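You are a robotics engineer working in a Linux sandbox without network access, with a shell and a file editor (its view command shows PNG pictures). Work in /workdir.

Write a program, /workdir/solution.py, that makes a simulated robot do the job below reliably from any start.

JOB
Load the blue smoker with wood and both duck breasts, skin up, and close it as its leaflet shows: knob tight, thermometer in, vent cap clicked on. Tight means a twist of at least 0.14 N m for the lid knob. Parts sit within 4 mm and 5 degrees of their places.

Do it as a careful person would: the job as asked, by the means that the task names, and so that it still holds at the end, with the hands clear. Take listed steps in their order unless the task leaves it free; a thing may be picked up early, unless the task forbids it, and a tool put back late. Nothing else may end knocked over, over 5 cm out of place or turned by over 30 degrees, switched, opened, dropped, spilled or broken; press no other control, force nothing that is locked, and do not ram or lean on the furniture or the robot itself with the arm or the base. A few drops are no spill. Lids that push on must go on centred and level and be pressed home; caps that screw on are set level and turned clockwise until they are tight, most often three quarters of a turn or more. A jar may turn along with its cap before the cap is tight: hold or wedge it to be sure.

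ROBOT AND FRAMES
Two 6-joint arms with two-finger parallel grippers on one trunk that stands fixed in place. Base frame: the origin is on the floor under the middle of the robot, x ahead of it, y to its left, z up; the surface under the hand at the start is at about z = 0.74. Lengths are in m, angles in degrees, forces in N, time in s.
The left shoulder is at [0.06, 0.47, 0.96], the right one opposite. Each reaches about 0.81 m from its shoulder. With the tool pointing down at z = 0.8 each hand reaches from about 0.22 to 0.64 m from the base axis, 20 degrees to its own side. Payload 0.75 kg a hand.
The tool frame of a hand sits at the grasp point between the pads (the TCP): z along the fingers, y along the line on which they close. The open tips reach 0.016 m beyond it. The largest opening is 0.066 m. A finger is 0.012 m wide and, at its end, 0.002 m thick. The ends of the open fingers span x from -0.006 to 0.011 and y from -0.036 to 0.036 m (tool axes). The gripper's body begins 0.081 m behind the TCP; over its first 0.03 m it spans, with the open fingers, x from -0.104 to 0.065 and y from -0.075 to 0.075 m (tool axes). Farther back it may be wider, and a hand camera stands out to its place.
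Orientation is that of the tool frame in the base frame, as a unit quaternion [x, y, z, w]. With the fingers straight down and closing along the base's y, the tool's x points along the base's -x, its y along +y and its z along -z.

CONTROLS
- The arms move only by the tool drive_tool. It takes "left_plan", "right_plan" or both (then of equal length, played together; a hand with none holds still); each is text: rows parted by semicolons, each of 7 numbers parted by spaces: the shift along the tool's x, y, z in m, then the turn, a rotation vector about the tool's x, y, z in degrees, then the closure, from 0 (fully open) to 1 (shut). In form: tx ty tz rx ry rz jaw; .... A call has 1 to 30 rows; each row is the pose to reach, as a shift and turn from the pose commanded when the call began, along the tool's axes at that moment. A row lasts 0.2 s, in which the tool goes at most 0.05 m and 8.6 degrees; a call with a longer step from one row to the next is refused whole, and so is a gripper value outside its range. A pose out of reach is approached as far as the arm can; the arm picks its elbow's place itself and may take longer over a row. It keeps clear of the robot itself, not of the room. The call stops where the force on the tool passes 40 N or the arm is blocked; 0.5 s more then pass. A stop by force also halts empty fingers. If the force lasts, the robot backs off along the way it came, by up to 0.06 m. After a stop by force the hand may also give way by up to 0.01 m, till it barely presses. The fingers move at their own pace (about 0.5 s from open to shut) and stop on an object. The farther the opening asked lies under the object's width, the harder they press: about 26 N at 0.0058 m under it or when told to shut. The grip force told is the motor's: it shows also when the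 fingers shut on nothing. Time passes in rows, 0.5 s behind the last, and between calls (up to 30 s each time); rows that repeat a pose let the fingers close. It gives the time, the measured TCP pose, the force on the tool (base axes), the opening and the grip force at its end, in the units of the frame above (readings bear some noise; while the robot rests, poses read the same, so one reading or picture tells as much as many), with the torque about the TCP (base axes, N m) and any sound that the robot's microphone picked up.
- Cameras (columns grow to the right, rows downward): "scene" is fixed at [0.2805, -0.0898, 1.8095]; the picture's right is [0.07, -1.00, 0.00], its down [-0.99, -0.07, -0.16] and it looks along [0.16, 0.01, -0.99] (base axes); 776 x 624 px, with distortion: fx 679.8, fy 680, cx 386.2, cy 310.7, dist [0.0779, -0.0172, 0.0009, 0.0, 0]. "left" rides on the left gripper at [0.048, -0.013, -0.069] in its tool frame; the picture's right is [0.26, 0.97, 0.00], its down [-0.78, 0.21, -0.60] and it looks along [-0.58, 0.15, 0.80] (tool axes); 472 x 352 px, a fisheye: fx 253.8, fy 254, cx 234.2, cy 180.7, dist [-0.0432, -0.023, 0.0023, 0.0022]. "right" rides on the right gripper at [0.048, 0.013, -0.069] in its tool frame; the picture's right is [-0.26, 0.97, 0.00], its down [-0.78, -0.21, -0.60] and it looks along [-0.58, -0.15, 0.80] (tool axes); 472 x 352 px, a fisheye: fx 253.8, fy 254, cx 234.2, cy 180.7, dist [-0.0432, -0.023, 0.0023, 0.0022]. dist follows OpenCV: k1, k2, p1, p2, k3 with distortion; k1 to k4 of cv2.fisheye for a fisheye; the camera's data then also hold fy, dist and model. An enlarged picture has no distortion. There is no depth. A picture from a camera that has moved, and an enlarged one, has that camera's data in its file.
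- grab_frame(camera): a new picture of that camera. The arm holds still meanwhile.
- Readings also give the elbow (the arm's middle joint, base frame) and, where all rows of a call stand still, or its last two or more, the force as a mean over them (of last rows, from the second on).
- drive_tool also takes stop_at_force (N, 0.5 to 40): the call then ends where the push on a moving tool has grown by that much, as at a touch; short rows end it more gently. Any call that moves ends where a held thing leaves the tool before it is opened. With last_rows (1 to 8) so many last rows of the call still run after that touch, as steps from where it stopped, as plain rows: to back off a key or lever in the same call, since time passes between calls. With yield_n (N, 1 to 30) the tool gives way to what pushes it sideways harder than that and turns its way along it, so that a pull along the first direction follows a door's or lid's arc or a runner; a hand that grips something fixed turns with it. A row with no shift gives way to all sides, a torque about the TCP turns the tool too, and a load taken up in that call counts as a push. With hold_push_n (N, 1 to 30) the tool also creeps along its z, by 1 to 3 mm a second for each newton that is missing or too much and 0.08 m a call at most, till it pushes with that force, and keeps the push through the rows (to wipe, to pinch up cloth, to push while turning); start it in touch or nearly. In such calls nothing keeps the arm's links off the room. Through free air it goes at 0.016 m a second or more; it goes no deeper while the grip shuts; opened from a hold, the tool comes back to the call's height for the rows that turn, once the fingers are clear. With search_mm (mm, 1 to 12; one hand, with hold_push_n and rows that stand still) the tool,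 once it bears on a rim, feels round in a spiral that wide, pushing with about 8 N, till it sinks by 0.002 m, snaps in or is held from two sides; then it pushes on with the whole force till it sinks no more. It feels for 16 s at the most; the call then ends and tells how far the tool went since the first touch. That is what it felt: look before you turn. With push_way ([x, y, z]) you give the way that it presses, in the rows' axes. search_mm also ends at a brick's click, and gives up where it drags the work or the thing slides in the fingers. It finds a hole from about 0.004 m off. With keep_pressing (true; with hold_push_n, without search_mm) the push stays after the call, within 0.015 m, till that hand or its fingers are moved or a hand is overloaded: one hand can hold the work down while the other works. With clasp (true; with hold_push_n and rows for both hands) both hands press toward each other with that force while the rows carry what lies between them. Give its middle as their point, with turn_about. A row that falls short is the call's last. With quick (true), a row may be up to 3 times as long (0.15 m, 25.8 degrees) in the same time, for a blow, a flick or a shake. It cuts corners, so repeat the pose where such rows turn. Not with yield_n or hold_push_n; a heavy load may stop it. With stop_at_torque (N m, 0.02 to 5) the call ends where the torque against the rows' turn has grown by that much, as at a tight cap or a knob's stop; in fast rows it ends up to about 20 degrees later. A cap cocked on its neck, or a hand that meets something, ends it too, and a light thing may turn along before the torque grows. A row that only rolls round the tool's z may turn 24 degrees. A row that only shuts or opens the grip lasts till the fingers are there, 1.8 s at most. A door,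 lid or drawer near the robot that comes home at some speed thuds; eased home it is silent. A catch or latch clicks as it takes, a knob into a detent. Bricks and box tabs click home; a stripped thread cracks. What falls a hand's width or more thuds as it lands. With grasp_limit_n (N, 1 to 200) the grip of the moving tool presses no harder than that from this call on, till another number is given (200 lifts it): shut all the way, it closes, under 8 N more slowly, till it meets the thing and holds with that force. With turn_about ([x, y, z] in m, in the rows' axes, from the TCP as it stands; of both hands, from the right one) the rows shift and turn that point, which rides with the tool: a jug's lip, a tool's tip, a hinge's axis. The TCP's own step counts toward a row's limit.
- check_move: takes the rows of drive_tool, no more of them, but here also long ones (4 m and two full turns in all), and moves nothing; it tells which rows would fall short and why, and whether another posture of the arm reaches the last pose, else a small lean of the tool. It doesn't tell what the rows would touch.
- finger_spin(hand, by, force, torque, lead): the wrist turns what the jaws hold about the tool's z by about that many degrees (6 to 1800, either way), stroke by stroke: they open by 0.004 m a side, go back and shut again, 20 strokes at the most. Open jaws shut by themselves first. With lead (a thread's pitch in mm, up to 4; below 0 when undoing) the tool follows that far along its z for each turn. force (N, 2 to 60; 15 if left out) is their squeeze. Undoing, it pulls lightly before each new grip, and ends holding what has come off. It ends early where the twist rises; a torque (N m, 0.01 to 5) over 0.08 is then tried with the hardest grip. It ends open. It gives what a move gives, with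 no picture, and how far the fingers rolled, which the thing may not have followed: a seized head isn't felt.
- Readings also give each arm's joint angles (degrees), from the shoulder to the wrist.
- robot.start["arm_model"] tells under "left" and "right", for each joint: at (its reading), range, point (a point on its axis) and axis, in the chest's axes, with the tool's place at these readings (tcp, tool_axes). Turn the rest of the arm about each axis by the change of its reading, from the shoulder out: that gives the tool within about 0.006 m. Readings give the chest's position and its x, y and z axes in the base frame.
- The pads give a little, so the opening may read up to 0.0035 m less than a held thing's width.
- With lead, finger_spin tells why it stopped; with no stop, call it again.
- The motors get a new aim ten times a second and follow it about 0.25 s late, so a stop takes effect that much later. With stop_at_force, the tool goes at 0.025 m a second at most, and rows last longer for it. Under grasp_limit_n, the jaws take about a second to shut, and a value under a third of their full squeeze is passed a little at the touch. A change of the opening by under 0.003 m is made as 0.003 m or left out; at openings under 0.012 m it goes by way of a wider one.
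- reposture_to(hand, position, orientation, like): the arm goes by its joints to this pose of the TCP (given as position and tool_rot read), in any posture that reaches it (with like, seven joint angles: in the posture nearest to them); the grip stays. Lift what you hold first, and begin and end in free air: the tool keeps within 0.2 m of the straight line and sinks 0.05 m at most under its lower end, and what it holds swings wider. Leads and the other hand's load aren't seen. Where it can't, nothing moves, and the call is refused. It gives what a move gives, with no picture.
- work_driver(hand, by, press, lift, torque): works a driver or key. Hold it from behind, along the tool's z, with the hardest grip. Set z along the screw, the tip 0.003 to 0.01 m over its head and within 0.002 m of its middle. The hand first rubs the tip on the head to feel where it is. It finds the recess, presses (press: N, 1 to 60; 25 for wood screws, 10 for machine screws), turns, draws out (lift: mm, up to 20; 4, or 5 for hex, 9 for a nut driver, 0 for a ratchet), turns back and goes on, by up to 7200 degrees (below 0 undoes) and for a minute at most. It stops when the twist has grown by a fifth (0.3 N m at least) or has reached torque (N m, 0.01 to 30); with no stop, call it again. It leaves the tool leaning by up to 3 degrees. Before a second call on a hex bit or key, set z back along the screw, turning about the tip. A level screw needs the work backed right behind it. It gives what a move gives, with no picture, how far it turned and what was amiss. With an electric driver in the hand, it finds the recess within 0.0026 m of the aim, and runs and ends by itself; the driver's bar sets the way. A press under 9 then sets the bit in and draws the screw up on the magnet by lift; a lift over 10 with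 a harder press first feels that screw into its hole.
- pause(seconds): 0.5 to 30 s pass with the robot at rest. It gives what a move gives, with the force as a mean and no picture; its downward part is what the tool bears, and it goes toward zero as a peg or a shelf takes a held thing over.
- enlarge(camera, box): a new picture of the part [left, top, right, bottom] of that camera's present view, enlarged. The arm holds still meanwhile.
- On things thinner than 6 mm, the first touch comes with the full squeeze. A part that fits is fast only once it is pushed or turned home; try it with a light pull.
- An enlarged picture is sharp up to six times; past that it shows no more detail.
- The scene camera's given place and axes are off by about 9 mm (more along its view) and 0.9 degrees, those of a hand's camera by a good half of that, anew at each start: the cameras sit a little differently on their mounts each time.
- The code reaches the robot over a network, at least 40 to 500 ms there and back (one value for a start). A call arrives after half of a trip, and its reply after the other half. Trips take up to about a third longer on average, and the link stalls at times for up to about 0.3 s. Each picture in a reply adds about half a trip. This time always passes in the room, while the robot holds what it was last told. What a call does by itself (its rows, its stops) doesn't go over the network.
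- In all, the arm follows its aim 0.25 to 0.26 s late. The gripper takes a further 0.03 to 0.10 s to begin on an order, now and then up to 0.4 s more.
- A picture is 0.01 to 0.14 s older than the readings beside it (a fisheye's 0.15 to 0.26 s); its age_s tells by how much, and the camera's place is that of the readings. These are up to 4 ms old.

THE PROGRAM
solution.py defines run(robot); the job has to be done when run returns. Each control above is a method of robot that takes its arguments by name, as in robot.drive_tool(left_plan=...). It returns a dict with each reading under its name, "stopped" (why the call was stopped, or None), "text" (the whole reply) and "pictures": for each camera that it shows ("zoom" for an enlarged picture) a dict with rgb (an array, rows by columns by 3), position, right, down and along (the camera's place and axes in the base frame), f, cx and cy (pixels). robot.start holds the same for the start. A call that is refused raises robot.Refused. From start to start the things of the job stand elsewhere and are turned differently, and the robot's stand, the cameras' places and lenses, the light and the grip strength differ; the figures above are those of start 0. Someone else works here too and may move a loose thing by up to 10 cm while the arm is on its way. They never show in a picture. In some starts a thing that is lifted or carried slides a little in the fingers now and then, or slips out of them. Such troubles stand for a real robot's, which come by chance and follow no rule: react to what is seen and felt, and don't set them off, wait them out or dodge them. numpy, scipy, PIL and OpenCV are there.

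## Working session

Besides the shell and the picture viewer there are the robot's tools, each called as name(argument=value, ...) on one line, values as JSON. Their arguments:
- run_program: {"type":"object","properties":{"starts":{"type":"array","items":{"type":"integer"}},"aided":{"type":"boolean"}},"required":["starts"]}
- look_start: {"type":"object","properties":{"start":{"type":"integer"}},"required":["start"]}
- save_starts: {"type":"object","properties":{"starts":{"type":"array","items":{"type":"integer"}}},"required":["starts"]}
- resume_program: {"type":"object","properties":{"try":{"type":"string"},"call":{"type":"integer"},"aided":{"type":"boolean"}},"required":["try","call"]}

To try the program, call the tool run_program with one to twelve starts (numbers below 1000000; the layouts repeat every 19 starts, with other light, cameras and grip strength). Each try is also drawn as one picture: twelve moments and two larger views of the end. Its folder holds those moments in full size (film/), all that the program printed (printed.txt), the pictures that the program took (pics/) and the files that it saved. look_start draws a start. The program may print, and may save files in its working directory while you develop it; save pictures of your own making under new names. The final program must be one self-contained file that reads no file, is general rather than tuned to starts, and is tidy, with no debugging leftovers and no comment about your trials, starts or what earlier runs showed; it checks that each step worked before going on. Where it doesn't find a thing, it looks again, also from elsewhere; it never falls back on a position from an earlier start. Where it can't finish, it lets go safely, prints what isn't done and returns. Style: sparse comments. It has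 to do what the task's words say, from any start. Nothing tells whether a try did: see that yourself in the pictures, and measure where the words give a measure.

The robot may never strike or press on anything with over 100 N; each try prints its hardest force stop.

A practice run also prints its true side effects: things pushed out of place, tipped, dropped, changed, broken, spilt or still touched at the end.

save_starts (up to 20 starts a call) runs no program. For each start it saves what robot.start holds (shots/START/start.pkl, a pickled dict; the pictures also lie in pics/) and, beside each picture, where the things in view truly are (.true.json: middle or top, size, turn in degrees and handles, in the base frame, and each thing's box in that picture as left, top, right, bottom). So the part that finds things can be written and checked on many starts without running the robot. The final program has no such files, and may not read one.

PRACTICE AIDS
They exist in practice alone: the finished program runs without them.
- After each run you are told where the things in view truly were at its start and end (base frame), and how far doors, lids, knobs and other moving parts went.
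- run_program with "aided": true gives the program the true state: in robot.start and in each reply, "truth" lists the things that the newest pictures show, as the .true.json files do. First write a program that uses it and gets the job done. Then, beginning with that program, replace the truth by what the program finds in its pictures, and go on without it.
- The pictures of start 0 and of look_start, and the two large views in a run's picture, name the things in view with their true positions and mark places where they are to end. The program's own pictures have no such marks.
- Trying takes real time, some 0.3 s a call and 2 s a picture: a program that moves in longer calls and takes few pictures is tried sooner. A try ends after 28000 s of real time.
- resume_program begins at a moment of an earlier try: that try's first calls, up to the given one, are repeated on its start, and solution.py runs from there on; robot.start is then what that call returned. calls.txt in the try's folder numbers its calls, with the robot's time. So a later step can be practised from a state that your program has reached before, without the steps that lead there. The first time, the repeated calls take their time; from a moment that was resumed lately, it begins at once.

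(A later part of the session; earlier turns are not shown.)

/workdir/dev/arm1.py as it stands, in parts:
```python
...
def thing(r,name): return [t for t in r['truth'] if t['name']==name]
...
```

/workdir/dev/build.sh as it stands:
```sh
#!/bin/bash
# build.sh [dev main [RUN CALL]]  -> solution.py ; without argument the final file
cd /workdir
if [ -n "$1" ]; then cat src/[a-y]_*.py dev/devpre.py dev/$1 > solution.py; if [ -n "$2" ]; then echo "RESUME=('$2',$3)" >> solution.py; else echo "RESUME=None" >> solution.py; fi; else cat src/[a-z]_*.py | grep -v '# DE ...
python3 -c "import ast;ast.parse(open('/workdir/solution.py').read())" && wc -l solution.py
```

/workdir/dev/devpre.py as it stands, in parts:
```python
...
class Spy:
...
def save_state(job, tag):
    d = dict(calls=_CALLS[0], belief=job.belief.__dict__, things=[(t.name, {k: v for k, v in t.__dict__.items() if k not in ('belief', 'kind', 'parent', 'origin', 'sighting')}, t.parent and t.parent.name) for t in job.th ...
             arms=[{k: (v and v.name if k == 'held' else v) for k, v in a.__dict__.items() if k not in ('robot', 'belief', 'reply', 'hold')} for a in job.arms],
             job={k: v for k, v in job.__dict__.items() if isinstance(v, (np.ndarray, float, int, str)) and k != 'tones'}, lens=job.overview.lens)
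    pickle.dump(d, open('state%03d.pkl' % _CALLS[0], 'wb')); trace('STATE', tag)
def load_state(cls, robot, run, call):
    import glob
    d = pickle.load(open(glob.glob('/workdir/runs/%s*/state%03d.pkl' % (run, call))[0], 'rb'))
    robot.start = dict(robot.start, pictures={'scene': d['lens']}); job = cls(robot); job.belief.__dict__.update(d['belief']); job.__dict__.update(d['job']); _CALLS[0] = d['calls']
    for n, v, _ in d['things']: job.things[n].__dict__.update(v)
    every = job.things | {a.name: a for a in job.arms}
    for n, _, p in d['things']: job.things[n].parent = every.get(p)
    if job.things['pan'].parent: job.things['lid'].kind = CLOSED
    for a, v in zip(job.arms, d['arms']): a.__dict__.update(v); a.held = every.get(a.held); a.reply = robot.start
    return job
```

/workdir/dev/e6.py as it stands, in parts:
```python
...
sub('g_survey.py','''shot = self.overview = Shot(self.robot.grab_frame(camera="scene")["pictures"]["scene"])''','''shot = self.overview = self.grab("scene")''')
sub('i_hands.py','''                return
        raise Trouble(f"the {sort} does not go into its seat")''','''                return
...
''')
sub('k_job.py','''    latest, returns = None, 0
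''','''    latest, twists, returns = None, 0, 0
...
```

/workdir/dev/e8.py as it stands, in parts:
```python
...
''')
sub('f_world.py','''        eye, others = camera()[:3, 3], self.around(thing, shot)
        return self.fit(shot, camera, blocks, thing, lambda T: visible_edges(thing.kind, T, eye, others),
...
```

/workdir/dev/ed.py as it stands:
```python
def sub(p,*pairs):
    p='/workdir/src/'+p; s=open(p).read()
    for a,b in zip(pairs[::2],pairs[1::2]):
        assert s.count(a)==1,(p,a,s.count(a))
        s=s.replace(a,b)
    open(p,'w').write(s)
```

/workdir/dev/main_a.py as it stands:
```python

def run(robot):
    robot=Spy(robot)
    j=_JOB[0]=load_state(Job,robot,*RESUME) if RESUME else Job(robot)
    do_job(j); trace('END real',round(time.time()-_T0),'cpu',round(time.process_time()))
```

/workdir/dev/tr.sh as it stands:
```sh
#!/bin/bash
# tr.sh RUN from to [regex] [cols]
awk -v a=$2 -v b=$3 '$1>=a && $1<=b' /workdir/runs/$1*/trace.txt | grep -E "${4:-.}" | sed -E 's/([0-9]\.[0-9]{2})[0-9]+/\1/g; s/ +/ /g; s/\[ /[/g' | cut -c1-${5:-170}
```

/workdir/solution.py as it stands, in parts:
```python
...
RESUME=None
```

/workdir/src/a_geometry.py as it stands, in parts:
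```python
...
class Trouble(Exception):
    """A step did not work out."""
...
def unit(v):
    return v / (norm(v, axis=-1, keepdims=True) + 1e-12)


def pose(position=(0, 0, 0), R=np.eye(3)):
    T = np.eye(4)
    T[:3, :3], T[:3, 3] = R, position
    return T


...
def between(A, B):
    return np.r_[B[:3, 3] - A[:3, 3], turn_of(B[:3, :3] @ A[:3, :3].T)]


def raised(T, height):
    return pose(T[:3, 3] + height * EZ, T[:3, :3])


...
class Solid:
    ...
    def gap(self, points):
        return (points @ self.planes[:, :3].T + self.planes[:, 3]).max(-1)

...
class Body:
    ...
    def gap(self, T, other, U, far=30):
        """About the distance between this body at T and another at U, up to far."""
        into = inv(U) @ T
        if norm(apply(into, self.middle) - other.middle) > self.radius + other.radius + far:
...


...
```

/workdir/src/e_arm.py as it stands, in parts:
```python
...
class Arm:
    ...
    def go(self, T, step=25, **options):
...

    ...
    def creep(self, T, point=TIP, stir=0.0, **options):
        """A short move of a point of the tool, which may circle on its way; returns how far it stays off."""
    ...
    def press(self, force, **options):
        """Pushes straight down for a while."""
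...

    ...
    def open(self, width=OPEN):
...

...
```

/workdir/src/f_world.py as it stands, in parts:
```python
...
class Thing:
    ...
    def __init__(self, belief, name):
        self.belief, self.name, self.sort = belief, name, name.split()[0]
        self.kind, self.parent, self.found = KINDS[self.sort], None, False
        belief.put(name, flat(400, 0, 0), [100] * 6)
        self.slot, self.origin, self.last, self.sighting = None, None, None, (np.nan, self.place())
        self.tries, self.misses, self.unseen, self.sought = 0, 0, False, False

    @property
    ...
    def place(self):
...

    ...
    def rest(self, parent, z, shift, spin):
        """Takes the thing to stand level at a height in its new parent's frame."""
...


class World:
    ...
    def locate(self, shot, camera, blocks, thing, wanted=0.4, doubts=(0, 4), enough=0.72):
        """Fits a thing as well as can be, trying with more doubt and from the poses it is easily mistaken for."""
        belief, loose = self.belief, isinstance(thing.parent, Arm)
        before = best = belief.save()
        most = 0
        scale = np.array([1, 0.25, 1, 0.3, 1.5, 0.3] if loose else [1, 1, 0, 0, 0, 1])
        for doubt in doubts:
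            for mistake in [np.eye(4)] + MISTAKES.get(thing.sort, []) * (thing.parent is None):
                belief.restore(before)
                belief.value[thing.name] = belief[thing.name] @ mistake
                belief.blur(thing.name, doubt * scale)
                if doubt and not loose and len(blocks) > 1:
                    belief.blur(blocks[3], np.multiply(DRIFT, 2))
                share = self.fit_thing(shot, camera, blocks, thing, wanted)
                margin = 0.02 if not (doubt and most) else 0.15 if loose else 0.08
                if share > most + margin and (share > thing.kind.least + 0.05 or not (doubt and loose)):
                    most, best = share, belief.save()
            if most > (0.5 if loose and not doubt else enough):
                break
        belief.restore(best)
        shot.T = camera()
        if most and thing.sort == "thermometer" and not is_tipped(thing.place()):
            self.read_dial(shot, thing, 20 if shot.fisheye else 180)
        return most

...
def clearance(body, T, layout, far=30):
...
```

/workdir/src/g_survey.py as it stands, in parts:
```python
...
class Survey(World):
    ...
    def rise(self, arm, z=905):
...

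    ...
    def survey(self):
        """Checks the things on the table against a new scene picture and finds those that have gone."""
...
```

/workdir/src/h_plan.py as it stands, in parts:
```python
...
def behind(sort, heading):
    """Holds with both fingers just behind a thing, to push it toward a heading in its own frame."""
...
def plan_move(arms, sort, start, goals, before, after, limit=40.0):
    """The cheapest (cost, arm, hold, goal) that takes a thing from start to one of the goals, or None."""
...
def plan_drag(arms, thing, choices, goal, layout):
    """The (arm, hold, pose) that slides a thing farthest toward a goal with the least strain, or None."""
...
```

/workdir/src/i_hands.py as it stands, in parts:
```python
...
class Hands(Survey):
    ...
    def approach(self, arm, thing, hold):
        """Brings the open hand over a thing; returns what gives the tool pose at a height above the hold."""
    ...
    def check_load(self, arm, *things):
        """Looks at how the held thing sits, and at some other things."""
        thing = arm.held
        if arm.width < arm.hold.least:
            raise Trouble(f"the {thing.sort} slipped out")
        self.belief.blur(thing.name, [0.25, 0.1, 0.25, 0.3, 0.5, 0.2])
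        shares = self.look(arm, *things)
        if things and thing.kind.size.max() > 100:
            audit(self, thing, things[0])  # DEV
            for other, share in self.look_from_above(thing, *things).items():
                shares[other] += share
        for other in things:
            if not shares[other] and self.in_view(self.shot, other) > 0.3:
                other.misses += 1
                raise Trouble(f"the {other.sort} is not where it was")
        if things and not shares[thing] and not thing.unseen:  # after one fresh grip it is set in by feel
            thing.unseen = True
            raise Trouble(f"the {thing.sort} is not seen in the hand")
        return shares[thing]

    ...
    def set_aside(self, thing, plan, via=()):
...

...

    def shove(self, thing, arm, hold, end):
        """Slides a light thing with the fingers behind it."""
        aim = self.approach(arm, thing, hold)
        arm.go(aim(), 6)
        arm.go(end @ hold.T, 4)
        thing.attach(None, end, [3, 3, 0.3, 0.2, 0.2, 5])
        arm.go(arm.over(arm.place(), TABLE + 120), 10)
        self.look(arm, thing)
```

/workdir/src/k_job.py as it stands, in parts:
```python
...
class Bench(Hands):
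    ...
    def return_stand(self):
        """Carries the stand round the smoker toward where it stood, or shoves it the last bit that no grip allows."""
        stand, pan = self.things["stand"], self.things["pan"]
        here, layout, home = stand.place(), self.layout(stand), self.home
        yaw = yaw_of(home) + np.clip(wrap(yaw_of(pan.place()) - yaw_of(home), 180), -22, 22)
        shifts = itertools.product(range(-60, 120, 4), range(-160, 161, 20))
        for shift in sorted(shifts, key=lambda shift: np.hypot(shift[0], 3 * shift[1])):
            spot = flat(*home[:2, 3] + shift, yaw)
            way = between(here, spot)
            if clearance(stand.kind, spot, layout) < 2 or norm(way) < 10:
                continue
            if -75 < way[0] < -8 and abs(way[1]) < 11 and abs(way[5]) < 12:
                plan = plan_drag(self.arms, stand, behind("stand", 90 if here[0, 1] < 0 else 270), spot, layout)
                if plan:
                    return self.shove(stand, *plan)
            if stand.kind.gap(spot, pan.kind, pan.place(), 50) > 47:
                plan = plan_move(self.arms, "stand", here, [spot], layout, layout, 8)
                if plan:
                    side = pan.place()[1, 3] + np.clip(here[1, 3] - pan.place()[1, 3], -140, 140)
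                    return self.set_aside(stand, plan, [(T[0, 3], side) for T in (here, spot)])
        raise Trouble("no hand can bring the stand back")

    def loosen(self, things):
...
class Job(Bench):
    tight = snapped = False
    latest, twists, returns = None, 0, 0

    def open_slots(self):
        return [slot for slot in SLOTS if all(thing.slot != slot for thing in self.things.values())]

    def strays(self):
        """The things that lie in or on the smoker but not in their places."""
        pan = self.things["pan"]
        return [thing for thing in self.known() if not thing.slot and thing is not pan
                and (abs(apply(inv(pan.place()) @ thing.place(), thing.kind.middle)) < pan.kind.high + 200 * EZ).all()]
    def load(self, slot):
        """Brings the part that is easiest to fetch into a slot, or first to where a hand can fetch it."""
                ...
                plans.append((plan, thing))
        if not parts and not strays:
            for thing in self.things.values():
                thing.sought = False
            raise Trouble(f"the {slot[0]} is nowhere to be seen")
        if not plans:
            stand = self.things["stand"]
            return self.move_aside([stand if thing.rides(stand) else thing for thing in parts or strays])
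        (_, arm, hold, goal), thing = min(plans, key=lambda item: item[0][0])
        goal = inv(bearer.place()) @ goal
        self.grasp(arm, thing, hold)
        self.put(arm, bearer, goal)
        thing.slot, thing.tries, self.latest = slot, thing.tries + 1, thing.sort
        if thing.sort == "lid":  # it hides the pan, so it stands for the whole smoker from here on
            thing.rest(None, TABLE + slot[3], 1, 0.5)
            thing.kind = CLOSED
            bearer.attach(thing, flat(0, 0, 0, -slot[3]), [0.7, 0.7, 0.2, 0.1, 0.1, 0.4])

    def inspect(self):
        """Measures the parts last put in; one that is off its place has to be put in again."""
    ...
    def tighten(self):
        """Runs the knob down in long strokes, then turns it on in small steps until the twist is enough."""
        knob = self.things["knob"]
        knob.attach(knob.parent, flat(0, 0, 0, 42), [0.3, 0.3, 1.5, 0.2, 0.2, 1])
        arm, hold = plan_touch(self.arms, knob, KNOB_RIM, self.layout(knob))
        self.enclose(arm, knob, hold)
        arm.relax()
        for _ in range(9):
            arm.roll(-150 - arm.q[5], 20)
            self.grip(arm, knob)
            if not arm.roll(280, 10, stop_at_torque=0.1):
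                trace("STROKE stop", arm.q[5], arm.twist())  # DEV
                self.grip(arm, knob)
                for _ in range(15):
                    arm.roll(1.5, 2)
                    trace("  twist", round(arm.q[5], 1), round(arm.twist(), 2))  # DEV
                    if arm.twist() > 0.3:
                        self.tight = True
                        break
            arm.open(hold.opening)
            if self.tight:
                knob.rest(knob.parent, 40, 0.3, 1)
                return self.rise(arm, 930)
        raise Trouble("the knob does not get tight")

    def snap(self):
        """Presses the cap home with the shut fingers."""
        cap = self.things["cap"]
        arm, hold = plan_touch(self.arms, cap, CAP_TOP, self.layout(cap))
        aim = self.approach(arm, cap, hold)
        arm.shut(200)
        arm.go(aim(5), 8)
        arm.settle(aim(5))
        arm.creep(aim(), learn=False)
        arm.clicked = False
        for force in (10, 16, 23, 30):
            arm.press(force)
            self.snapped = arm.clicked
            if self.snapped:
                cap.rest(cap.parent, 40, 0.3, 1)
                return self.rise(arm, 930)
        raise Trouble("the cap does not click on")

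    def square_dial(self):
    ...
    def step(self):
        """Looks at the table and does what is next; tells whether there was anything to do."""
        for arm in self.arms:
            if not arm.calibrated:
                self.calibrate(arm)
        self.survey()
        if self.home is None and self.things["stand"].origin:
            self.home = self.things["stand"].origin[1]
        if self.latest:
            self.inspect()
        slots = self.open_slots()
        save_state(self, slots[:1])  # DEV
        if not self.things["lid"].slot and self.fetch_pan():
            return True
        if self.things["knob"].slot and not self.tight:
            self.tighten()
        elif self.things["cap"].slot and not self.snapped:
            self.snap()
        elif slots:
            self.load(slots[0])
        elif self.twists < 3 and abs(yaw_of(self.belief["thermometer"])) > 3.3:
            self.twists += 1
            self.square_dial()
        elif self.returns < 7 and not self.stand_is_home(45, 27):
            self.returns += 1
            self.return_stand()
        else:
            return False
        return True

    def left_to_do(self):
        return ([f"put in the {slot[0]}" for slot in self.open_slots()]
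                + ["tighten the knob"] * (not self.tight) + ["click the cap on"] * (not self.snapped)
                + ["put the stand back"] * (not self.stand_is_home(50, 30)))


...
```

```bash
cd /workdir/dev; python3 - <<'E'
from ed import sub
sub('f_world.py', """                if share > most + margin and (share > thing.kind.least + 0.05 or not (doubt and loose)):
""", """                if share > most + margin and (share > thing.kind.least + min(0.03 * doubt, 0.11) or not (doubt and loose)):
""")
sub('f_world.py', """                margin = 0.02 if not (doubt and most) else 0.15 if loose else 0.08
                if share > most + margin and (share > thing.kind.least + min(0.03 * doubt, 0.11) or not (doubt and loose)):
""", """                margin = 0.02 if not (doubt and most) else 0.15 if loose else 0.08
                bar = thing.kind.least + min(0.03 * doubt, 0.11) if doubt and loose else 0
                if share > max(most + margin, bar):
""")
sub('i_hands.py', """        if things and not shares[thing] and not thing.unseen:  # after one fresh grip it is set in by feel
            thing.unseen = True
""", """        if things and not shares[thing] and not thing.by_feel:  # it gets one fresh grip
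            thing.by_feel = True
""")
sub('f_world.py', """        self.tries, self.misses, self.unseen, self.sought = 0, 0, False, False
""", """        self.tries, self.misses, self.sought = 0, 0, False
        self.by_feel = self.sort == "duck"  # pale skin hardly shows over steel
""")
sub('k_job.py', """        arm.clicked = False
        for force in (10, 16, 23, 30):
            arm.press(force)
            self.snapped = arm.clicked
            if self.snapped:
                cap.rest(cap.parent, 40, 0.3, 1)
                return self.rise(arm, 930)
        raise Trouble("the cap does not click on")
""", """        for force, deeper in ((10, 0), (16, 0), (23, 0), (30, 0), (30, 8), (30, 16)):
            arm.press(force)
            if deeper:
                with suppress(Stopped):
                    arm.creep(raised(arm.place(), -deeper), learn=False)
                arm.open(deeper / 2)
            if self.snapped():
                cap.rest(cap.parent, 40, 0.3, 1)
                break
        self.rise(arm, 930)
""", """    def snap(self):
""", """    def snapped(self):
        return any(arm.clicked for arm in self.arms)

    def snap(self):
""", """    tight = snapped = False
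    latest, twists, returns = None, 0, 0
""", """    latest, tight, presses, twists, returns = None, False, 0, 0, 0
""", """        elif self.things["cap"].slot and not self.snapped:
            self.snap()
""", """        elif self.things["cap"].slot and self.presses < (1 if self.snapped() else 4):
            self.snap()
            self.presses += 1
""", """* (not self.snapped)""", """* (not self.snapped())""",
"""        (_, arm, hold, goal), thing = min(plans, key=lambda item: item[0][0])
""", """        (_, arm, hold, goal), thing = min(plans, key=lambda item: item[0][0])
""", """                knob.rest(knob.parent, 40, 0.3, 1)
""", """                knob.rest(knob.parent, 40, 0.3, 1)
                self.arms[0].clicked = self.arms[1].clicked = False  # the next click will be the cap's
""", """            self.returns += 1
            self.return_stand()
""", """            self.returns += 1
            return self.return_stand()
""", """        \"\"\"Carries the stand round the smoker toward where it stood, or shoves it the last bit that no grip allows.\"\"\"
""", """        \"\"\"Carries the stand round the smoker toward where it stood, or shoves it the last bit that no grip allows.

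        Tells whether it could be brought any nearer.
        \"\"\"
""", """            way = between(here, spot)
            if clearance(stand.kind, spot, layout) < 2 or norm(way) < 10:
                continue
            if -75 < way[0] < -8 and abs(way[1]) < 11 and abs(way[5]) < 12:
                plan = plan_drag(self.arms, stand, behind("stand", 90 if here[0, 1] < 0 else 270), spot, layout)
                if plan:
                    return self.shove(stand, *plan)
            if stand.kind.gap(spot, pan.kind, pan.place(), 50) > 47:
                plan = plan_move(self.arms, "stand", here, [spot], layout, layout, 8)
                if plan:
                    side = pan.place()[1, 3] + np.clip(here[1, 3] - pan.place()[1, 3], -140, 140)
                    return self.set_aside(stand, plan, [(T[0, 3], side) for T in (here, spot)])
        raise Trouble("no hand can bring the stand back")
""", """            way, gap = between(here, spot), clearance(stand.kind, spot, layout)
            if gap > -3 and -80 < way[0] < -7 and abs(way[1]) < 11 and abs(way[5]) < 12:
                plan = plan_drag(self.arms, stand, behind("stand", 90 if here[0, 1] < 0 else 270), spot, layout)
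                if plan:
                    self.shove(stand, *plan)
                    return True
            if gap > 2 and norm(way) > 10 and stand.kind.gap(spot, pan.kind, pan.place(), 50) > 47:
                plan = plan_move(self.arms, "stand", here, [spot], layout, layout, 8)
                if plan:
                    side = pan.place()[1, 3] + np.clip(here[1, 3] - pan.place()[1, 3], -140, 140)
                    self.set_aside(stand, plan, [(T[0, 3], side) for T in (here, spot)])
                    return True
        return False
""")
E
grep -n "unseen\|snapped" ../src/*.py ./main_*.py | cut -c1-140; awk 'length>120 && !/# DEV$/' ../src/*.py; ls ../runs/047_start144/state*.pkl | tail -9
```

```text
../src/k_job.py:351:    def snapped(self):
../src/k_job.py:369:            if self.snapped():
../src/k_job.py:403:        elif self.things["cap"].slot and self.presses < (1 if self.snapped() else 4):
../src/k_job.py:420:                + ["tighten the knob"] * (not self.tight) + ["click the cap on"] * (not self.snapped())
../runs/047_start144/state638.pkl
../runs/047_start144/state678.pkl
../runs/047_start144/state726.pkl
../runs/047_start144/state769.pkl
../runs/047_start144/state792.pkl
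../runs/047_start144/state815.pkl
../runs/047_start144/state838.pkl
../runs/047_start144/state861.pkl
../runs/047_start144/state882.pkl
```

```bash
cd /workdir/dev; python3 - <<'E'
from ed import sub
sub('k_job.py', """            if deeper:
                with suppress(Stopped):
                    arm.creep(raised(arm.place(), -deeper), learn=False)
                arm.open(deeper / 2)
""", """            if deeper and not self.snapped():
                with suppress(Stopped):
                    arm.creep(raised(arm.place(), -deeper), learn=False)
                    arm.open(deeper / 2)
""")
sub('../dev/devpre.py', "if isinstance(v, (np.ndarray, float, int, str)) and k != 'tones'}", "if isinstance(v, (np.ndarray, float, int, str)) and k not in ('tones',)}", "job.__dict__.update(d['job']);", "job.__dict__.update({k: v for k, v in d['job'].items() if k != 'snapped'});")
E
./build.sh main_a.py 047_start144 769
```

```text
2400 solution.py
```

resume_program(try="047_start144", call=769, aided=true)

```text
start 144: the program ran to its end; ended at 1323 s after 132 calls; force stops 0; side effects: none; picture: runs/048_start144/film.png
truly, at the start (base frame, m): smoker pan middle [0.596, 0.059, 0.771], turned -92.0 degrees; cherry wood block middle [0.312, 0.049, 0.748], turned -174.0 degrees; cherry wood block middle [0.28, 0.0, 0.748], turned -4.0 degrees; cherry wood block middle [0.35, -0.242, 0.748], turned 172.0 degrees; drip guard middle [0.576, -0.1, 0.758], turned -99.0 degrees; wire smoker grid middle [0.549, -0.265, 0.755], turned -90.0 degrees; cured duck breast middle [0.419, 0.246, 0.761], turned -95.0 degrees; cured duck breast middle [0.411, 0.102, 0.761], turned -91.0 degrees; smoker lid middle [0.595, 0.245, 0.766], turned -77.0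 degrees; lid thermometer middle [0.427, -0.014, 0.772], turned -92.0 degrees; lid knob middle [0.296, -0.327, 0.754], turned 75.0 degrees; vent cap middle [0.426, -0.054, 0.788], turned 88.0 degrees; narrow meat board middle [0.415, 0.174, 0.744], turned -93.0 degrees; thermometer stand middle [0.427, -0.032, 0.76], turned -92.0 degrees; smoked duck chunk middle [0.449, -0.374, 0.762], turned 99.0 degrees; smoked duck chunk middle [0.523, -0.374, 0.762], turned 90.0 degrees
truly, at the end (base frame, m): smoker pan middle [0.304, -0.049, 0.771], turned -90.0 degrees; cherry wood block middle [0.247, -0.049, 0.752], turned 90.0 degrees; cherry wood block middle [0.304, -0.048, 0.752], turned -89.0 degrees; cherry wood block middle [0.359, -0.048, 0.752], turned 91.0 degrees; drip guard middle [0.306, -0.048, 0.762], turned -90.0 degrees; wire smoker grid middle [0.306, -0.047, 0.801], turned 90.0 degrees; cured duck breast middle [0.351, -0.048, 0.803], turned -91.0 degrees; cured duck breast middle [0.257, -0.049, 0.803], turned -89.0 degrees; smoker lid middle [0.305, -0.048, 0.821], turned -90.0 degrees; lid thermometer middle [0.388, -0.048, 0.835], turned -90.0 degrees; lid knob middle [0.305, -0.048, 0.849], turned 33.0 degrees; vent cap middle [0.235, -0.048, 0.844], turned 135.0 degrees
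The smoker is loaded and closed.
```

```bash
cd /workdir/dev; ./tr.sh 048 769 800 'press|heard|play|!!!' 200 | tail -14; python3 fin.py 048; ls ../runs/047_start143/state*.pkl | tail -9
```

```text
780 play right 6 dev [0. 0.6 -0.2 -0. 0.6 -0.3] F [-0.2 -1.9 2.7] w 0.0 {} 
781 play right 3 dev [-0.1 2.5 -0.2 -0.4 0.1 0.3] F [6.1 11.7 -5.3] w 0.0 {} 
782 play right 3 dev [0.2 2.4 -0.2 -0.4 0.5 0.3] F [4.3 10.7 -1.7] w 0.0 {} 
783 play right 2 dev [0.2 2.3 -0.2 -0.4 0.6 0.3] F [1.3 3.1 -4.8] w 0.0 {} 
784 play right 4 dev [0. 0.3 0. -0.2 -0. -0.1] F [1.9 3.3 5.6] w 0.0 {} 
785 press right 10 {} at [235.1 -51.4 869.1] F [1.5 -0.7 14.6] 
786 press right 16 {} at [235.4 -51. 868.8] F [2.3 3. 22. ] 
787 press right 23 {} at [235.5 -50.8 868.7] F [-0.4 -3.4 26.8] 
788 press right 30 {} at [235.2 -51.1 867.8] F [-3.2 -11.6 35.4] heard: snap
789 play right 8 dev [-0.1 6. 2.1 0.5 -2. 0.1] F [-1.2 -1.5 -7.6] w 0.0 {} 
790 play right 5 dev [-0.1 2.4 0.8 0.1 -0.2 -0.3] F [-0.2 -1.4 -8.1] w 0.0 {} 
795 play right 3 dev [0. 0.1 0.8 -0.1 -0.1 0.2] F [-4.5 -6.8 0.6] w 65.6 {'grasp_limit_n': 200} 
797 play right 7 dev [-0.1 0.1 0.2 0.1 -0.2 -0.3] F [1.3 0.9 4.5] w 51.6 {} 
799 play right 5 dev [-0.1 0.3 -0.2 0.2 0.1 -0.7] F [1.9 2.7 5.3] w 51.6 {} 
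048_start144 ca 0.5/0 th 0.6/0 stand 259/7 tw []
../runs/047_start143/state722.pkl
../runs/047_start143/state757.pkl
../runs/047_start143/state791.pkl
../runs/047_start143/state806.pkl
../runs/047_start143/state808.pkl
../runs/047_start143/state810.pkl
../runs/047_start143/state812.pkl
../runs/047_start143/state814.pkl
../runs/047_start143/state816.pkl
```

```bash
cd /workdir/dev; cat > main_s.py <<'E'

def run(robot):
    robot=Spy(robot)
    j=_JOB[0]=load_state(Job,robot,*RESUME)
    j.snapped=lambda: False
    j.survey(); j.snap(); j.survey(); j.inspect()
E
./build.sh main_s.py 047_start144 769
```

```text
2401 solution.py
```

resume_program(try="047_start144", call=769, aided=true)

```text
start 144: the program ran to its end; ended at 1181 s after 26 calls; force stops 2, the hardest at 54 N; side effects: none; picture: runs/049_start144/film.png
truly, at the start (base frame, m): smoker pan middle [0.596, 0.059, 0.771], turned -92.0 degrees; cherry wood block middle [0.312, 0.049, 0.748], turned -174.0 degrees; cherry wood block middle [0.28, 0.0, 0.748], turned -4.0 degrees; cherry wood block middle [0.35, -0.242, 0.748], turned 172.0 degrees; drip guard middle [0.576, -0.1, 0.758], turned -99.0 degrees; wire smoker grid middle [0.549, -0.265, 0.755], turned -90.0 degrees; cured duck breast middle [0.419, 0.246, 0.761], turned -95.0 degrees; cured duck breast middle [0.411, 0.102, 0.761], turned -91.0 degrees; smoker lid middle [0.595, 0.245, 0.766], turned -77.0 degrees; lid thermometer middle [0.427, -0.014, 0.772], turned -92.0 degrees; lid knob middle [0.296, -0.327, 0.754], turned 75.0 degrees; vent cap middle [0.426, -0.054, 0.788], turned 88.0 degrees; narrow meat board middle [0.415, 0.174, 0.744], turned -93.0 degrees; thermometer stand middle [0.427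, -0.032, 0.76], turned -92.0 degrees; smoked duck chunk middle [0.449, -0.374, 0.762], turned 99.0 degrees; smoked duck chunk middle [0.523, -0.374, 0.762], turned 90.0 degrees
truly, at the end (base frame, m): smoker pan middle [0.305, -0.048, 0.771], turned -90.0 degrees; wire smoker grid middle [0.306, -0.047, 0.801], turned 90.0 degrees; smoker lid middle [0.305, -0.048, 0.821], turned -90.0 degrees; lid thermometer middle [0.27, -0.18, 0.772], turned -90.0 degrees; lid knob middle [0.305, -0.048, 0.849], turned 32.0 degrees; vent cap middle [0.235, -0.048, 0.844], turned 137.0 degrees; thermometer stand middle [0.269, -0.198, 0.76], turned -90.0 degrees
```

```bash
cd /workdir/dev; ./tr.sh 049 784 830 'press|heard|play|!!!|INSPECT' 260 | tail -16; ./build.sh main_a.py 047_start143 791
```

```text
784 press right 10 {} at [234.7 -52.1 869.3] F [0.2 -2. 12.9] 
785 press right 16 {} at [234.9 -51.8 869.1] F [2.6 1.7 20.2] 
786 press right 23 {} at [234.5 -52. 868.1] F [-1.4 -6.8 28.7] heard: snap
787 press right 30 {} at [234.7 -51.6 868.1] F [-2.3 -9.5 35.1] 
788 press right 30 {} at [234.8 -51.4 868.2] F [-2. -7.8 34.3] 
789 play right 5 dev [-0.1 -0.7 0.4 0.1 0.2 -0.3] F [3.7 7.8 1.7] w 0.0 {} stopped in row 3 (right hand): the force on the tool passed its limit at 48 N (the readings are from after the stop); the commanded pose is now the measured one
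790 press right 30 {} at [237.1 -48.9 868.1] F [-2.2 -10.2 33.5] 
791 play right 7 dev [0. -1.5 -0.4 -0.3 1.6 0.4] F [2. 6.2 2.4] w 0.0 {} stopped in row 2 (right hand): the force on the tool passed its limit at 54 N (the readings are from after the stop); the commanded pose is now the measured one
792 play right 8 dev [0.1 3.4 0.6 -0.1 0. 0.2] F [-0.6 -1.6 -8.1] w 0.0 {} 
795 INSPECT cap 1.0 [-0.4 -69.9 41.5] 0.4 0.0
2400 solution.py
```

resume_program(try="047_start143", call=791, aided=true)

```text
start 143: the program ran to its end; ended at 1249 s after 51 calls; force stops 0; side effects: none; picture: runs/050_start143/film.png
truly, at the start (base frame, m): smoker pan middle [0.593, 0.182, 0.771], turned -91.0 degrees; cherry wood block middle [0.465, -0.001, 0.748], turned 74.0 degrees; cherry wood block middle [0.325, 0.206, 0.748], turned -179.0 degrees; cherry wood block middle [0.452, -0.198, 0.748], turned -40.0 degrees; drip guard middle [0.599, 0.024, 0.758], turned -93.0 degrees; wire smoker grid middle [0.62, -0.139, 0.755], turned -95.0 degrees; cured duck breast middle [0.438, 0.34, 0.761], turned -93.0 degrees; cured duck breast middle [0.435, 0.196, 0.761], turned -89.0 degrees; smoker lid middle [0.603, 0.366, 0.766], turned -92.0 degrees; lid thermometer middle [0.389, 0.066, 0.772], turned -104.0 degrees; lid knob middle [0.373, -0.228, 0.754], turned -172.0 degrees; vent cap middle [0.379, 0.027, 0.788], turned 76.0 degrees; thermometer stand middle [0.384, 0.048, 0.76], turned -104.0 degrees; narrow meat board middle [0.436, 0.268, 0.744], turned -91.0 degrees; smoked duck chunk middle [0.449, -0.274, 0.762], turned 99.0 degrees; smoked duck chunk middle [0.523, -0.274, 0.762], turned 90.0 degrees
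truly, at the end (base frame, m): smoker pan middle [0.305, 0.019, 0.771], turned -91.0 degrees; smoker lid middle [0.306, 0.018, 0.821], turned -91.0 degrees; lid thermometer middle [0.389, 0.017, 0.835], turned -91.0 degrees; lid knob middle [0.306, 0.018, 0.849], turned 112.0 degrees; vent cap middle [0.236, 0.019, 0.844], turned 93.0 degrees
Not done: put the stand back.
```

```bash
cd /workdir/dev; ./tr.sh 050 791 860 'GRASP|fit stand|AUDIT stand|STATE|!!!|look' 170 | tail -40; python3 - <<'E'
import pickle,glob,numpy as np
np.set_printoptions(precision=1,suppress=True)
for f in sorted(glob.glob('/workdir/runs/050*/state*.pkl')):
    d=pickle.load(open(f,'rb')); v=d['belief']['value']; y=lambda T:round(np.degrees(np.arctan2(T[1,0],T[0,0])),1)
    print(f[-12:],v['stand'][:3,3],y(v['stand']),'lid',v['lid'][:3,3],y(v['lid']),'home',d['job']['home'][:3,3],y(d['job']['home']),d['job'].get('returns'))
E
```

```text
792 fit stand BAD 0.83 96 [-0.4 1.2 0.2 -0. -0.1 -0. ] sd [1.3 1.1 3.9 0.3 0.3 0.5]
793 STATE []
793 GRASP cap left (0, 0, 17) [228.6 19.3 835.1]
796 look left #3 at [230. 15.6 958.9] q [-69.8 26.5 71.9 0.1 78.8 21.5]
798 look left #4 at [228. 15.6 924.9] q [-70. 27.8 76.4 -0.1 73.1 21.1]
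800 look left #5 at [229.3 16.6 891. ] q [-69.8 29.7 79.9 -0.2 67.7 21.1]
811 fit stand BAD 0.8 93 [-0.4 1.2 0.2 -0. -0.1 -0.1] sd [1.3 1.1 3.9 0.3 0.3 0.5]
812 STATE []
812 GRASP stand left (-91, 18, 0) [470.8 47.9 740. ]
815 look left #8 at [510. 51.7 915. ] q [-41.6 45.1 49.7 -5.4 64.9 141.5]
815 fit stand ok 0.94 84 [-0.5 -0.5 -0. 0. 0.2 0. ] sd [1.3 1.4 1.3 0.4 0.4 0.5]
817 look left #9 at [508.8 51.6 832.5] q [-41.6 49.4 57.7 -6.1 53. 143. ]
817 fit stand ok 0.93 66 [-0.4 0.3 -0.1 0. 0.1 -0. ] sd [1. 1. 1.1 0.4 0.4 0.6]
819 look left #10 at [509.1 51.6 798.7] q [-41.6 52.3 58.9 -6.5 49. 143.7]
819 fit stand ok 0.96 59 [0.2 0.2 -0.1 -0.1 -0. -0.1] sd [0.8 0.8 0.9 0.4 0.4 0.6]
823 look left #11 at [461.6 52.7 858.5] q [-45.1 39.6 71. -4.9 49.2 139.4]
823 fit stand ok 0.69 56 [9.8 -5.8 0.2 -0.1 0.1 5.9] sd [3.2 3.2 1. 0.4 0.4 5. ]
823 fit stand ok 0.71 58 [10.2 -4.5 2.9 -0.1 -0.1 5.9] sd [5.6 5.6 2.3 0.6 0.6 6.4]
826 fit stand BAD 0.9 72 [0.7 0.1 0.2 0. 0. -0.1] sd [1.2 0.9 3.9 0.3 0.3 0.7]
827 STATE []
827 GRASP stand left (-91, 16, 0) [431.5 43.8 740. ]
830 look left #14 at [469.6 50.9 915.1] q [-43.7 39.8 59. -7.1 63.8 133.8]
830 fit stand ok 0.74 72 [1. 0. 0.1 -0. 0.2 -0.1] sd [1.2 1.1 1.4 0.4 0.4 0.7]
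832 look left #15 at [471. 51. 833.4] q [-43.6 45. 65.5 -8.1 52.1 135.7]
832 fit stand ok 0.7 53 [0.1 0.2 0. -0. 0.2 -0. ] sd [1. 0.9 0.9 0.4 0.4 0.7]
832 fit stand ok 0.86 63 [0.7 1.5 1.9 0. 0.4 -0.2] sd [4.6 4.7 2.2 0.6 0.6 4.1]
834 look left #16 at [471.3 51.2 799.5] q [-43.5 48.2 66.1 -8.5 48.8 136.5]
834 fit stand ok 0.88 53 [-0.1 -0.1 -0.1 0.1 0.1 0.2] sd [0.9 1. 1.1 0.6 0.5 0.8]
838 look left #17 at [460.5 53.4 858.5] q [-43.7 41.9 66.2 -9.3 55.8 141. ]
838 fit stand ok 0.79 71 [7.7 -5.7 0.5 -0.2 0.1 5.5] sd [3.3 3.2 1. 0.5 0.4 5. ]
841 fit stand BAD 0.89 61 [0.5 -0.1 0.2 0. 0. 0.1] sd [1.3 1. 3.9 0.3 0.3 0.7]
842 STATE []
state793.pkl [470.8  47.8 740. ] -90.4 lid [298.2  18.6 795. ] -90.7 home [374.7  49.1 739.8] -104.5 1
state812.pkl [470.8  47.9 740. ] -90.4 lid [298.3  18.2 795. ] -90.4 home [374.7  49.1 739.8] -104.5 1
state827.pkl [431.5  43.8 740. ] -84.6 lid [298.2  18.4 795. ] -90.4 home [374.7  49.1 739.8] -104.5 2
state842.pkl [429.2  43.9 740. ] -84.8 lid [298.   18.5 795. ] -90.4 home [374.7  49.1 739.8] -104.5 3
```

```bash
cd /workdir/dev; python3 - <<'E'
from ed import sub
sub('k_job.py', """            if gap > -3 and -80 < way[0] < -7 and abs(way[1]) < 11 and abs(way[5]) < 12:
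""", """            if gap > -12 and -90 < way[0] < -15 and abs(way[1]) < 11 and abs(way[5]) < 12:  # the arm trails its aim
""", "((10, 0), (16, 0), (23, 0), (30, 0), (30, 8), (30, 16))", "((10, 0), (16, 0), (23, 0), (30, 0), (30, 5), (30, 12))",
"""                with suppress(Stopped):
                    arm.creep(raised(arm.place(), -deeper), learn=False)
                    arm.open(deeper / 2)
""", """                with suppress(Stopped):
                    arm.open(7)
                    arm.creep(raised(arm.place(), -deeper), learn=False)
""")
E
./build.sh main_a.py 047_start143 791
```

```text
2400 solution.py
```

resume_program(try="047_start143", call=791, aided=true)

```text
start 143: the program ran to its end; ended at 1223 s after 33 calls; force stops 0; side effects: none; picture: runs/051_start143/film.png
truly, at the start (base frame, m): smoker pan middle [0.593, 0.182, 0.771], turned -91.0 degrees; cherry wood block middle [0.465, -0.001, 0.748], turned 74.0 degrees; cherry wood block middle [0.325, 0.206, 0.748], turned -179.0 degrees; cherry wood block middle [0.452, -0.198, 0.748], turned -40.0 degrees; drip guard middle [0.599, 0.024, 0.758], turned -93.0 degrees; wire smoker grid middle [0.62, -0.139, 0.755], turned -95.0 degrees; cured duck breast middle [0.438, 0.34, 0.761], turned -93.0 degrees; cured duck breast middle [0.435, 0.196, 0.761], turned -89.0 degrees; smoker lid middle [0.603, 0.366, 0.766], turned -92.0 degrees; lid thermometer middle [0.389, 0.066, 0.772], turned -104.0 degrees; lid knob middle [0.373, -0.228, 0.754], turned -172.0 degrees; vent cap middle [0.379, 0.027, 0.788], turned 76.0 degrees; thermometer stand middle [0.384, 0.048, 0.76], turned -104.0 degrees; narrow meat board middle [0.436, 0.268, 0.744],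 turned -91.0 degrees; smoked duck chunk middle [0.449, -0.274, 0.762], turned 99.0 degrees; smoked duck chunk middle [0.523, -0.274, 0.762], turned 90.0 degrees
truly, at the end (base frame, m): smoker pan middle [0.305, 0.019, 0.771], turned -91.0 degrees; smoker lid middle [0.305, 0.018, 0.821], turned -91.0 degrees; lid thermometer middle [0.388, 0.017, 0.835], turned -91.0 degrees; lid knob middle [0.305, 0.018, 0.849], turned 112.0 degrees; vent cap middle [0.235, 0.02, 0.844], turned 93.0 degrees
The smoker is loaded and closed.
```

```bash
cd /workdir/dev; cat > sth.py <<'E'
import pickle,glob,numpy as np,sys
np.set_printoptions(precision=1,suppress=True)
for f in sorted(glob.glob(f'/workdir/runs/{sys.argv[1]}*/state*.pkl'))[-5:]:
    d=pickle.load(open(f,'rb')); v=d['belief']['value']; y=lambda T:round(np.degrees(np.arctan2(T[1,0],T[0,0])),1)
    print(f[-12:],v['stand'][:3,3],y(v['stand']),'lid',v['lid'][:3,3],y(v['lid']),'home',d['job']['home'][:3,3],y(d['job']['home']),d['job'].get('returns'))
E
python3 sth.py 051; ./tr.sh 051 812 860 'play' 150 | tail -6
```

```text
state793.pkl [470.8  47.8 740. ] -90.4 lid [298.2  18.6 795. ] -90.7 home [374.7  49.1 739.8] -104.5 1
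state809.pkl [470.8  47.9 740. ] -90.4 lid [298.2  18.6 795. ] -90.7 home [374.7  49.1 739.8] -104.5 1
state824.pkl [402.7  49.1 740. ] -90.7 lid [298.   18.8 794.9] -90.6 home [374.7  49.1 739.8] -104.5 2
813 play left 9 dev [-0.1 0.4 -0.4 0.4 0.4 -0.3] F [4. -3.1 5.9] w 40.1 {} 
815 play left 5 dev [-0. 0.5 0. -0.2 -0.2 0.3] F [-1.1 -0.3 3.6] w 40.1 {} 
817 play left 8 dev [-0.1 0.2 0.9 -0.2 -0.3 0.4] F [-6.8 5. 4.2] w 40.1 {} 
818 play left 30 dev [0.8 2.6 -0.7 0.4 -0.1 0.5] F [18. -12. -6.8] w 40.1 {} 
819 play left 15 dev [-0. 3.1 0.3 0.4 0.4 -0.4] F [-0.5 1.5 -9.3] w 40.1 {} 
821 play left 6 dev [-0. 2.7 1.1 0.1 -0.3 0.2] F [-1.1 0.7 -9.2] w 40.1 {} 
```

```bash
cd /workdir/dev; python3 - <<'E'
from ed import sub
sub('k_job.py', """            way, gap = between(here, spot), clearance(stand.kind, spot, layout)
            if gap > -12 and -90 < way[0] < -15 and abs(way[1]) < 11 and abs(way[5]) < 12:  # the arm trails its aim
""", """            way = between(here, spot)
            if clearance(stand.kind, spot, layout) < 1 or norm(way) < 8:
                continue
            if -80 < way[0] < -6 and abs(way[1]) < 11 and abs(way[5]) < 12:
""", """                    self.shove(stand, *plan)
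""", """                    self.shove(stand, *plan, beyond=12)
""", """            if gap > 2 and norm(way) > 10 and stand.kind.gap(""", """            if stand.kind.gap(""")
sub('i_hands.py', """    def shove(self, thing, arm, hold, end):
        \"\"\"Slides a light thing with the fingers behind it.\"\"\"
        aim = self.approach(arm, thing, hold)
        arm.go(aim(), 6)
        arm.go(end @ hold.T, 4)
""", """    def shove(self, thing, arm, hold, end, beyond=3):
        \"\"\"Slides a light thing with the fingers behind it, aiming beyond the end since the arm trails.\"\"\"
        aim = self.approach(arm, thing, hold)
        arm.go(aim(), 6)
        arm.go(pose(beyond * unit((end - thing.place())[:3, 3])) @ end @ hold.T, 4)
""")
E
./build.sh main_a.py 047_start143 791
```

```text
2402 solution.py
```

resume_program(try="047_start143", call=791, aided=true)

```text
start 143: the program ran to its end; ended at 1225 s after 35 calls; force stops 0; side effects: none; picture: runs/052_start143/film.png
truly, at the start (base frame, m): smoker pan middle [0.593, 0.182, 0.771], turned -91.0 degrees; cherry wood block middle [0.465, -0.001, 0.748], turned 74.0 degrees; cherry wood block middle [0.325, 0.206, 0.748], turned -179.0 degrees; cherry wood block middle [0.452, -0.198, 0.748], turned -40.0 degrees; drip guard middle [0.599, 0.024, 0.758], turned -93.0 degrees; wire smoker grid middle [0.62, -0.139, 0.755], turned -95.0 degrees; cured duck breast middle [0.438, 0.34, 0.761], turned -93.0 degrees; cured duck breast middle [0.435, 0.196, 0.761], turned -89.0 degrees; smoker lid middle [0.603, 0.366, 0.766], turned -92.0 degrees; lid thermometer middle [0.389, 0.066, 0.772], turned -104.0 degrees; lid knob middle [0.373, -0.228, 0.754], turned -172.0 degrees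; vent cap middle [0.379, 0.027, 0.788], turned 76.0 degrees; thermometer stand middle [0.384, 0.048, 0.76], turned -104.0 degrees; narrow meat board middle [0.436, 0.268, 0.744], turned -91.0 degrees; smoked duck chunk middle [0.449, -0.274, 0.762], turned 99.0 degrees; smoked duck chunk middle [0.523, -0.274, 0.762], turned 90.0 degrees
truly, at the end (base frame, m): smoker pan middle [0.305, 0.019, 0.771], turned -91.0 degrees; smoker lid middle [0.306, 0.018, 0.821], turned -91.0 degrees; lid thermometer middle [0.389, 0.017, 0.835], turned -91.0 degrees; lid knob middle [0.306, 0.018, 0.849], turned 112.0 degrees; vent cap middle [0.236, 0.019, 0.844], turned 93.0 degrees
Not done: put the stand back.
```

```bash
cd /workdir/dev; python3 sth.py 052; ./tr.sh 052 812 860 'play|fit stand' 150 | tail -8
```

```text
state793.pkl [470.8  47.8 740. ] -90.4 lid [298.2  18.6 795. ] -90.7 home [374.7  49.1 739.8] -104.5 1
state811.pkl [470.8  47.9 740. ] -90.4 lid [298.3  18.3 795. ] -90.5 home [374.7  49.1 739.8] -104.5 1
state826.pkl [427.5  44.4 740.1] -83.7 lid [298.4  18.5 794.9] -90.5 home [374.7  49.1 739.8] -104.5 2
818 fit stand ok 0.68 43 [-0.3 0.1 0.4 0. 0. 0. ] sd [0.8 0.8 0.9 0.4 0.4 0.6]
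818 fit stand ok 0.81 45 [1.9 3.1 5.7 -0. 0.8 -0.5] sd [4.6 4.6 2.2 0.6 0.6 4.1]
819 play left 8 dev [-0.2 0.5 0.2 0.3 0.7 -0.3] F [-12.5 10.7 5.6] w 40.1 {} 
820 play left 26 dev [0.3 2.5 -0.2 -0.1 -0.1 0.2] F [14.4 -12.4 -4.4] w 40.1 {} 
821 play left 15 dev [0. 3. 0.9 -0. -0.3 -0.1] F [-2.5 1.4 -9. ] w 40.1 {} 
822 fit stand ok 0.89 73 [1.2 -5.1 0.6 -0.1 0.1 6.8] sd [3.2 3.2 1. 0.5 0.4 5. ]
823 play left 6 dev [0. 2.7 1.3 -0.1 -0.7 0.3] F [-1.2 1.9 -8.3] w 40.1 {} 
825 fit stand BAD 0.91 59 [0.3 -0.3 0.1 0. 0. -0. ] sd [1.2 1. 3.9 0.3 0.3 0.7]
```

```bash
cd /workdir/dev; sed -i 's/beyond=12/beyond=17/' ../src/k_job.py; ./build.sh main_a.py 047_start143 791
```

```text
2402 solution.py
```

resume_program(try="047_start143", call=791, aided=true)

```text
start 143: the program ran to its end; ended at 1222 s after 33 calls; force stops 0; side effects: none; picture: runs/053_start143/film.png
truly, at the start (base frame, m): smoker pan middle [0.593, 0.182, 0.771], turned -91.0 degrees; cherry wood block middle [0.465, -0.001, 0.748], turned 74.0 degrees; cherry wood block middle [0.325, 0.206, 0.748], turned -179.0 degrees; cherry wood block middle [0.452, -0.198, 0.748], turned -40.0 degrees; drip guard middle [0.599, 0.024, 0.758], turned -93.0 degrees; wire smoker grid middle [0.62, -0.139, 0.755], turned -95.0 degrees; cured duck breast middle [0.438, 0.34, 0.761], turned -93.0 degrees; cured duck breast middle [0.435, 0.196, 0.761], turned -89.0 degrees; smoker lid middle [0.603, 0.366, 0.766], turned -92.0 degrees; lid thermometer middle [0.389, 0.066, 0.772], turned -104.0 degrees; lid knob middle [0.373, -0.228, 0.754], turned -172.0 degrees; vent cap middle [0.379, 0.027, 0.788], turned 76.0 degrees; thermometer stand middle [0.384, 0.048, 0.76], turned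 -104.0 degrees; narrow meat board middle [0.436, 0.268, 0.744], turned -91.0 degrees; smoked duck chunk middle [0.449, -0.274, 0.762], turned 99.0 degrees; smoked duck chunk middle [0.523, -0.274, 0.762], turned 90.0 degrees
truly, at the end (base frame, m): smoker pan middle [0.305, 0.019, 0.771], turned -91.0 degrees; smoker lid middle [0.306, 0.018, 0.821], turned -91.0 degrees; lid thermometer middle [0.389, 0.017, 0.835], turned -91.0 degrees; lid knob middle [0.306, 0.018, 0.849], turned 112.0 degrees; vent cap middle [0.236, 0.019, 0.844], turned 93.0 degrees
Not done: put the stand back.
```

```bash
cd /workdir/dev; python3 sth.py 053; ./tr.sh 053 812 860 'play|fit stand' 150 | tail -6
```

```text
state793.pkl [470.8  47.8 740. ] -90.4 lid [298.2  18.6 795. ] -90.7 home [374.7  49.1 739.8] -104.5 1
state809.pkl [470.8  47.9 740. ] -90.4 lid [298.2  18.5 795. ] -90.7 home [374.7  49.1 739.8] -104.5 1
state824.pkl [426.2  44.1 740. ] -85.8 lid [298.1  18.7 795. ] -90.6 home [374.7  49.1 739.8] -104.5 2
817 play left 8 dev [0.1 0.4 0.1 0. 0.1 0.1] F [5.8 -4.6 5.3] w 40.1 {} 
818 play left 26 dev [0.6 2.7 -0.5 0.6 -0.3 0.3] F [19.7 -14.7 -6.9] w 40.1 {} 
819 play left 15 dev [0. 2.8 1. 0.3 -0.2 -0.2] F [-2.1 1.5 -7.9] w 40.1 {} 
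820 fit stand ok 0.74 61 [-0.7 -5.5 0.3 -0. 0.2 4.8] sd [3.2 3.2 1. 0.4 0.4 5. ]
821 play left 6 dev [-0. 2.8 1.1 -0.1 -0.4 0.5] F [-1.4 0.2 -9.2] w 40.1 {} 
823 fit stand BAD 0.92 57 [-0.1 0. -0. 0. -0. -0. ] sd [1.2 1. 3.9 0.3 0.3 0.7]
```

```bash
cd /workdir/dev; sed -i 's/beyond=17/beyond=15/' ../src/k_job.py; ./build.sh main_a.py
```

```text
2402 solution.py
```

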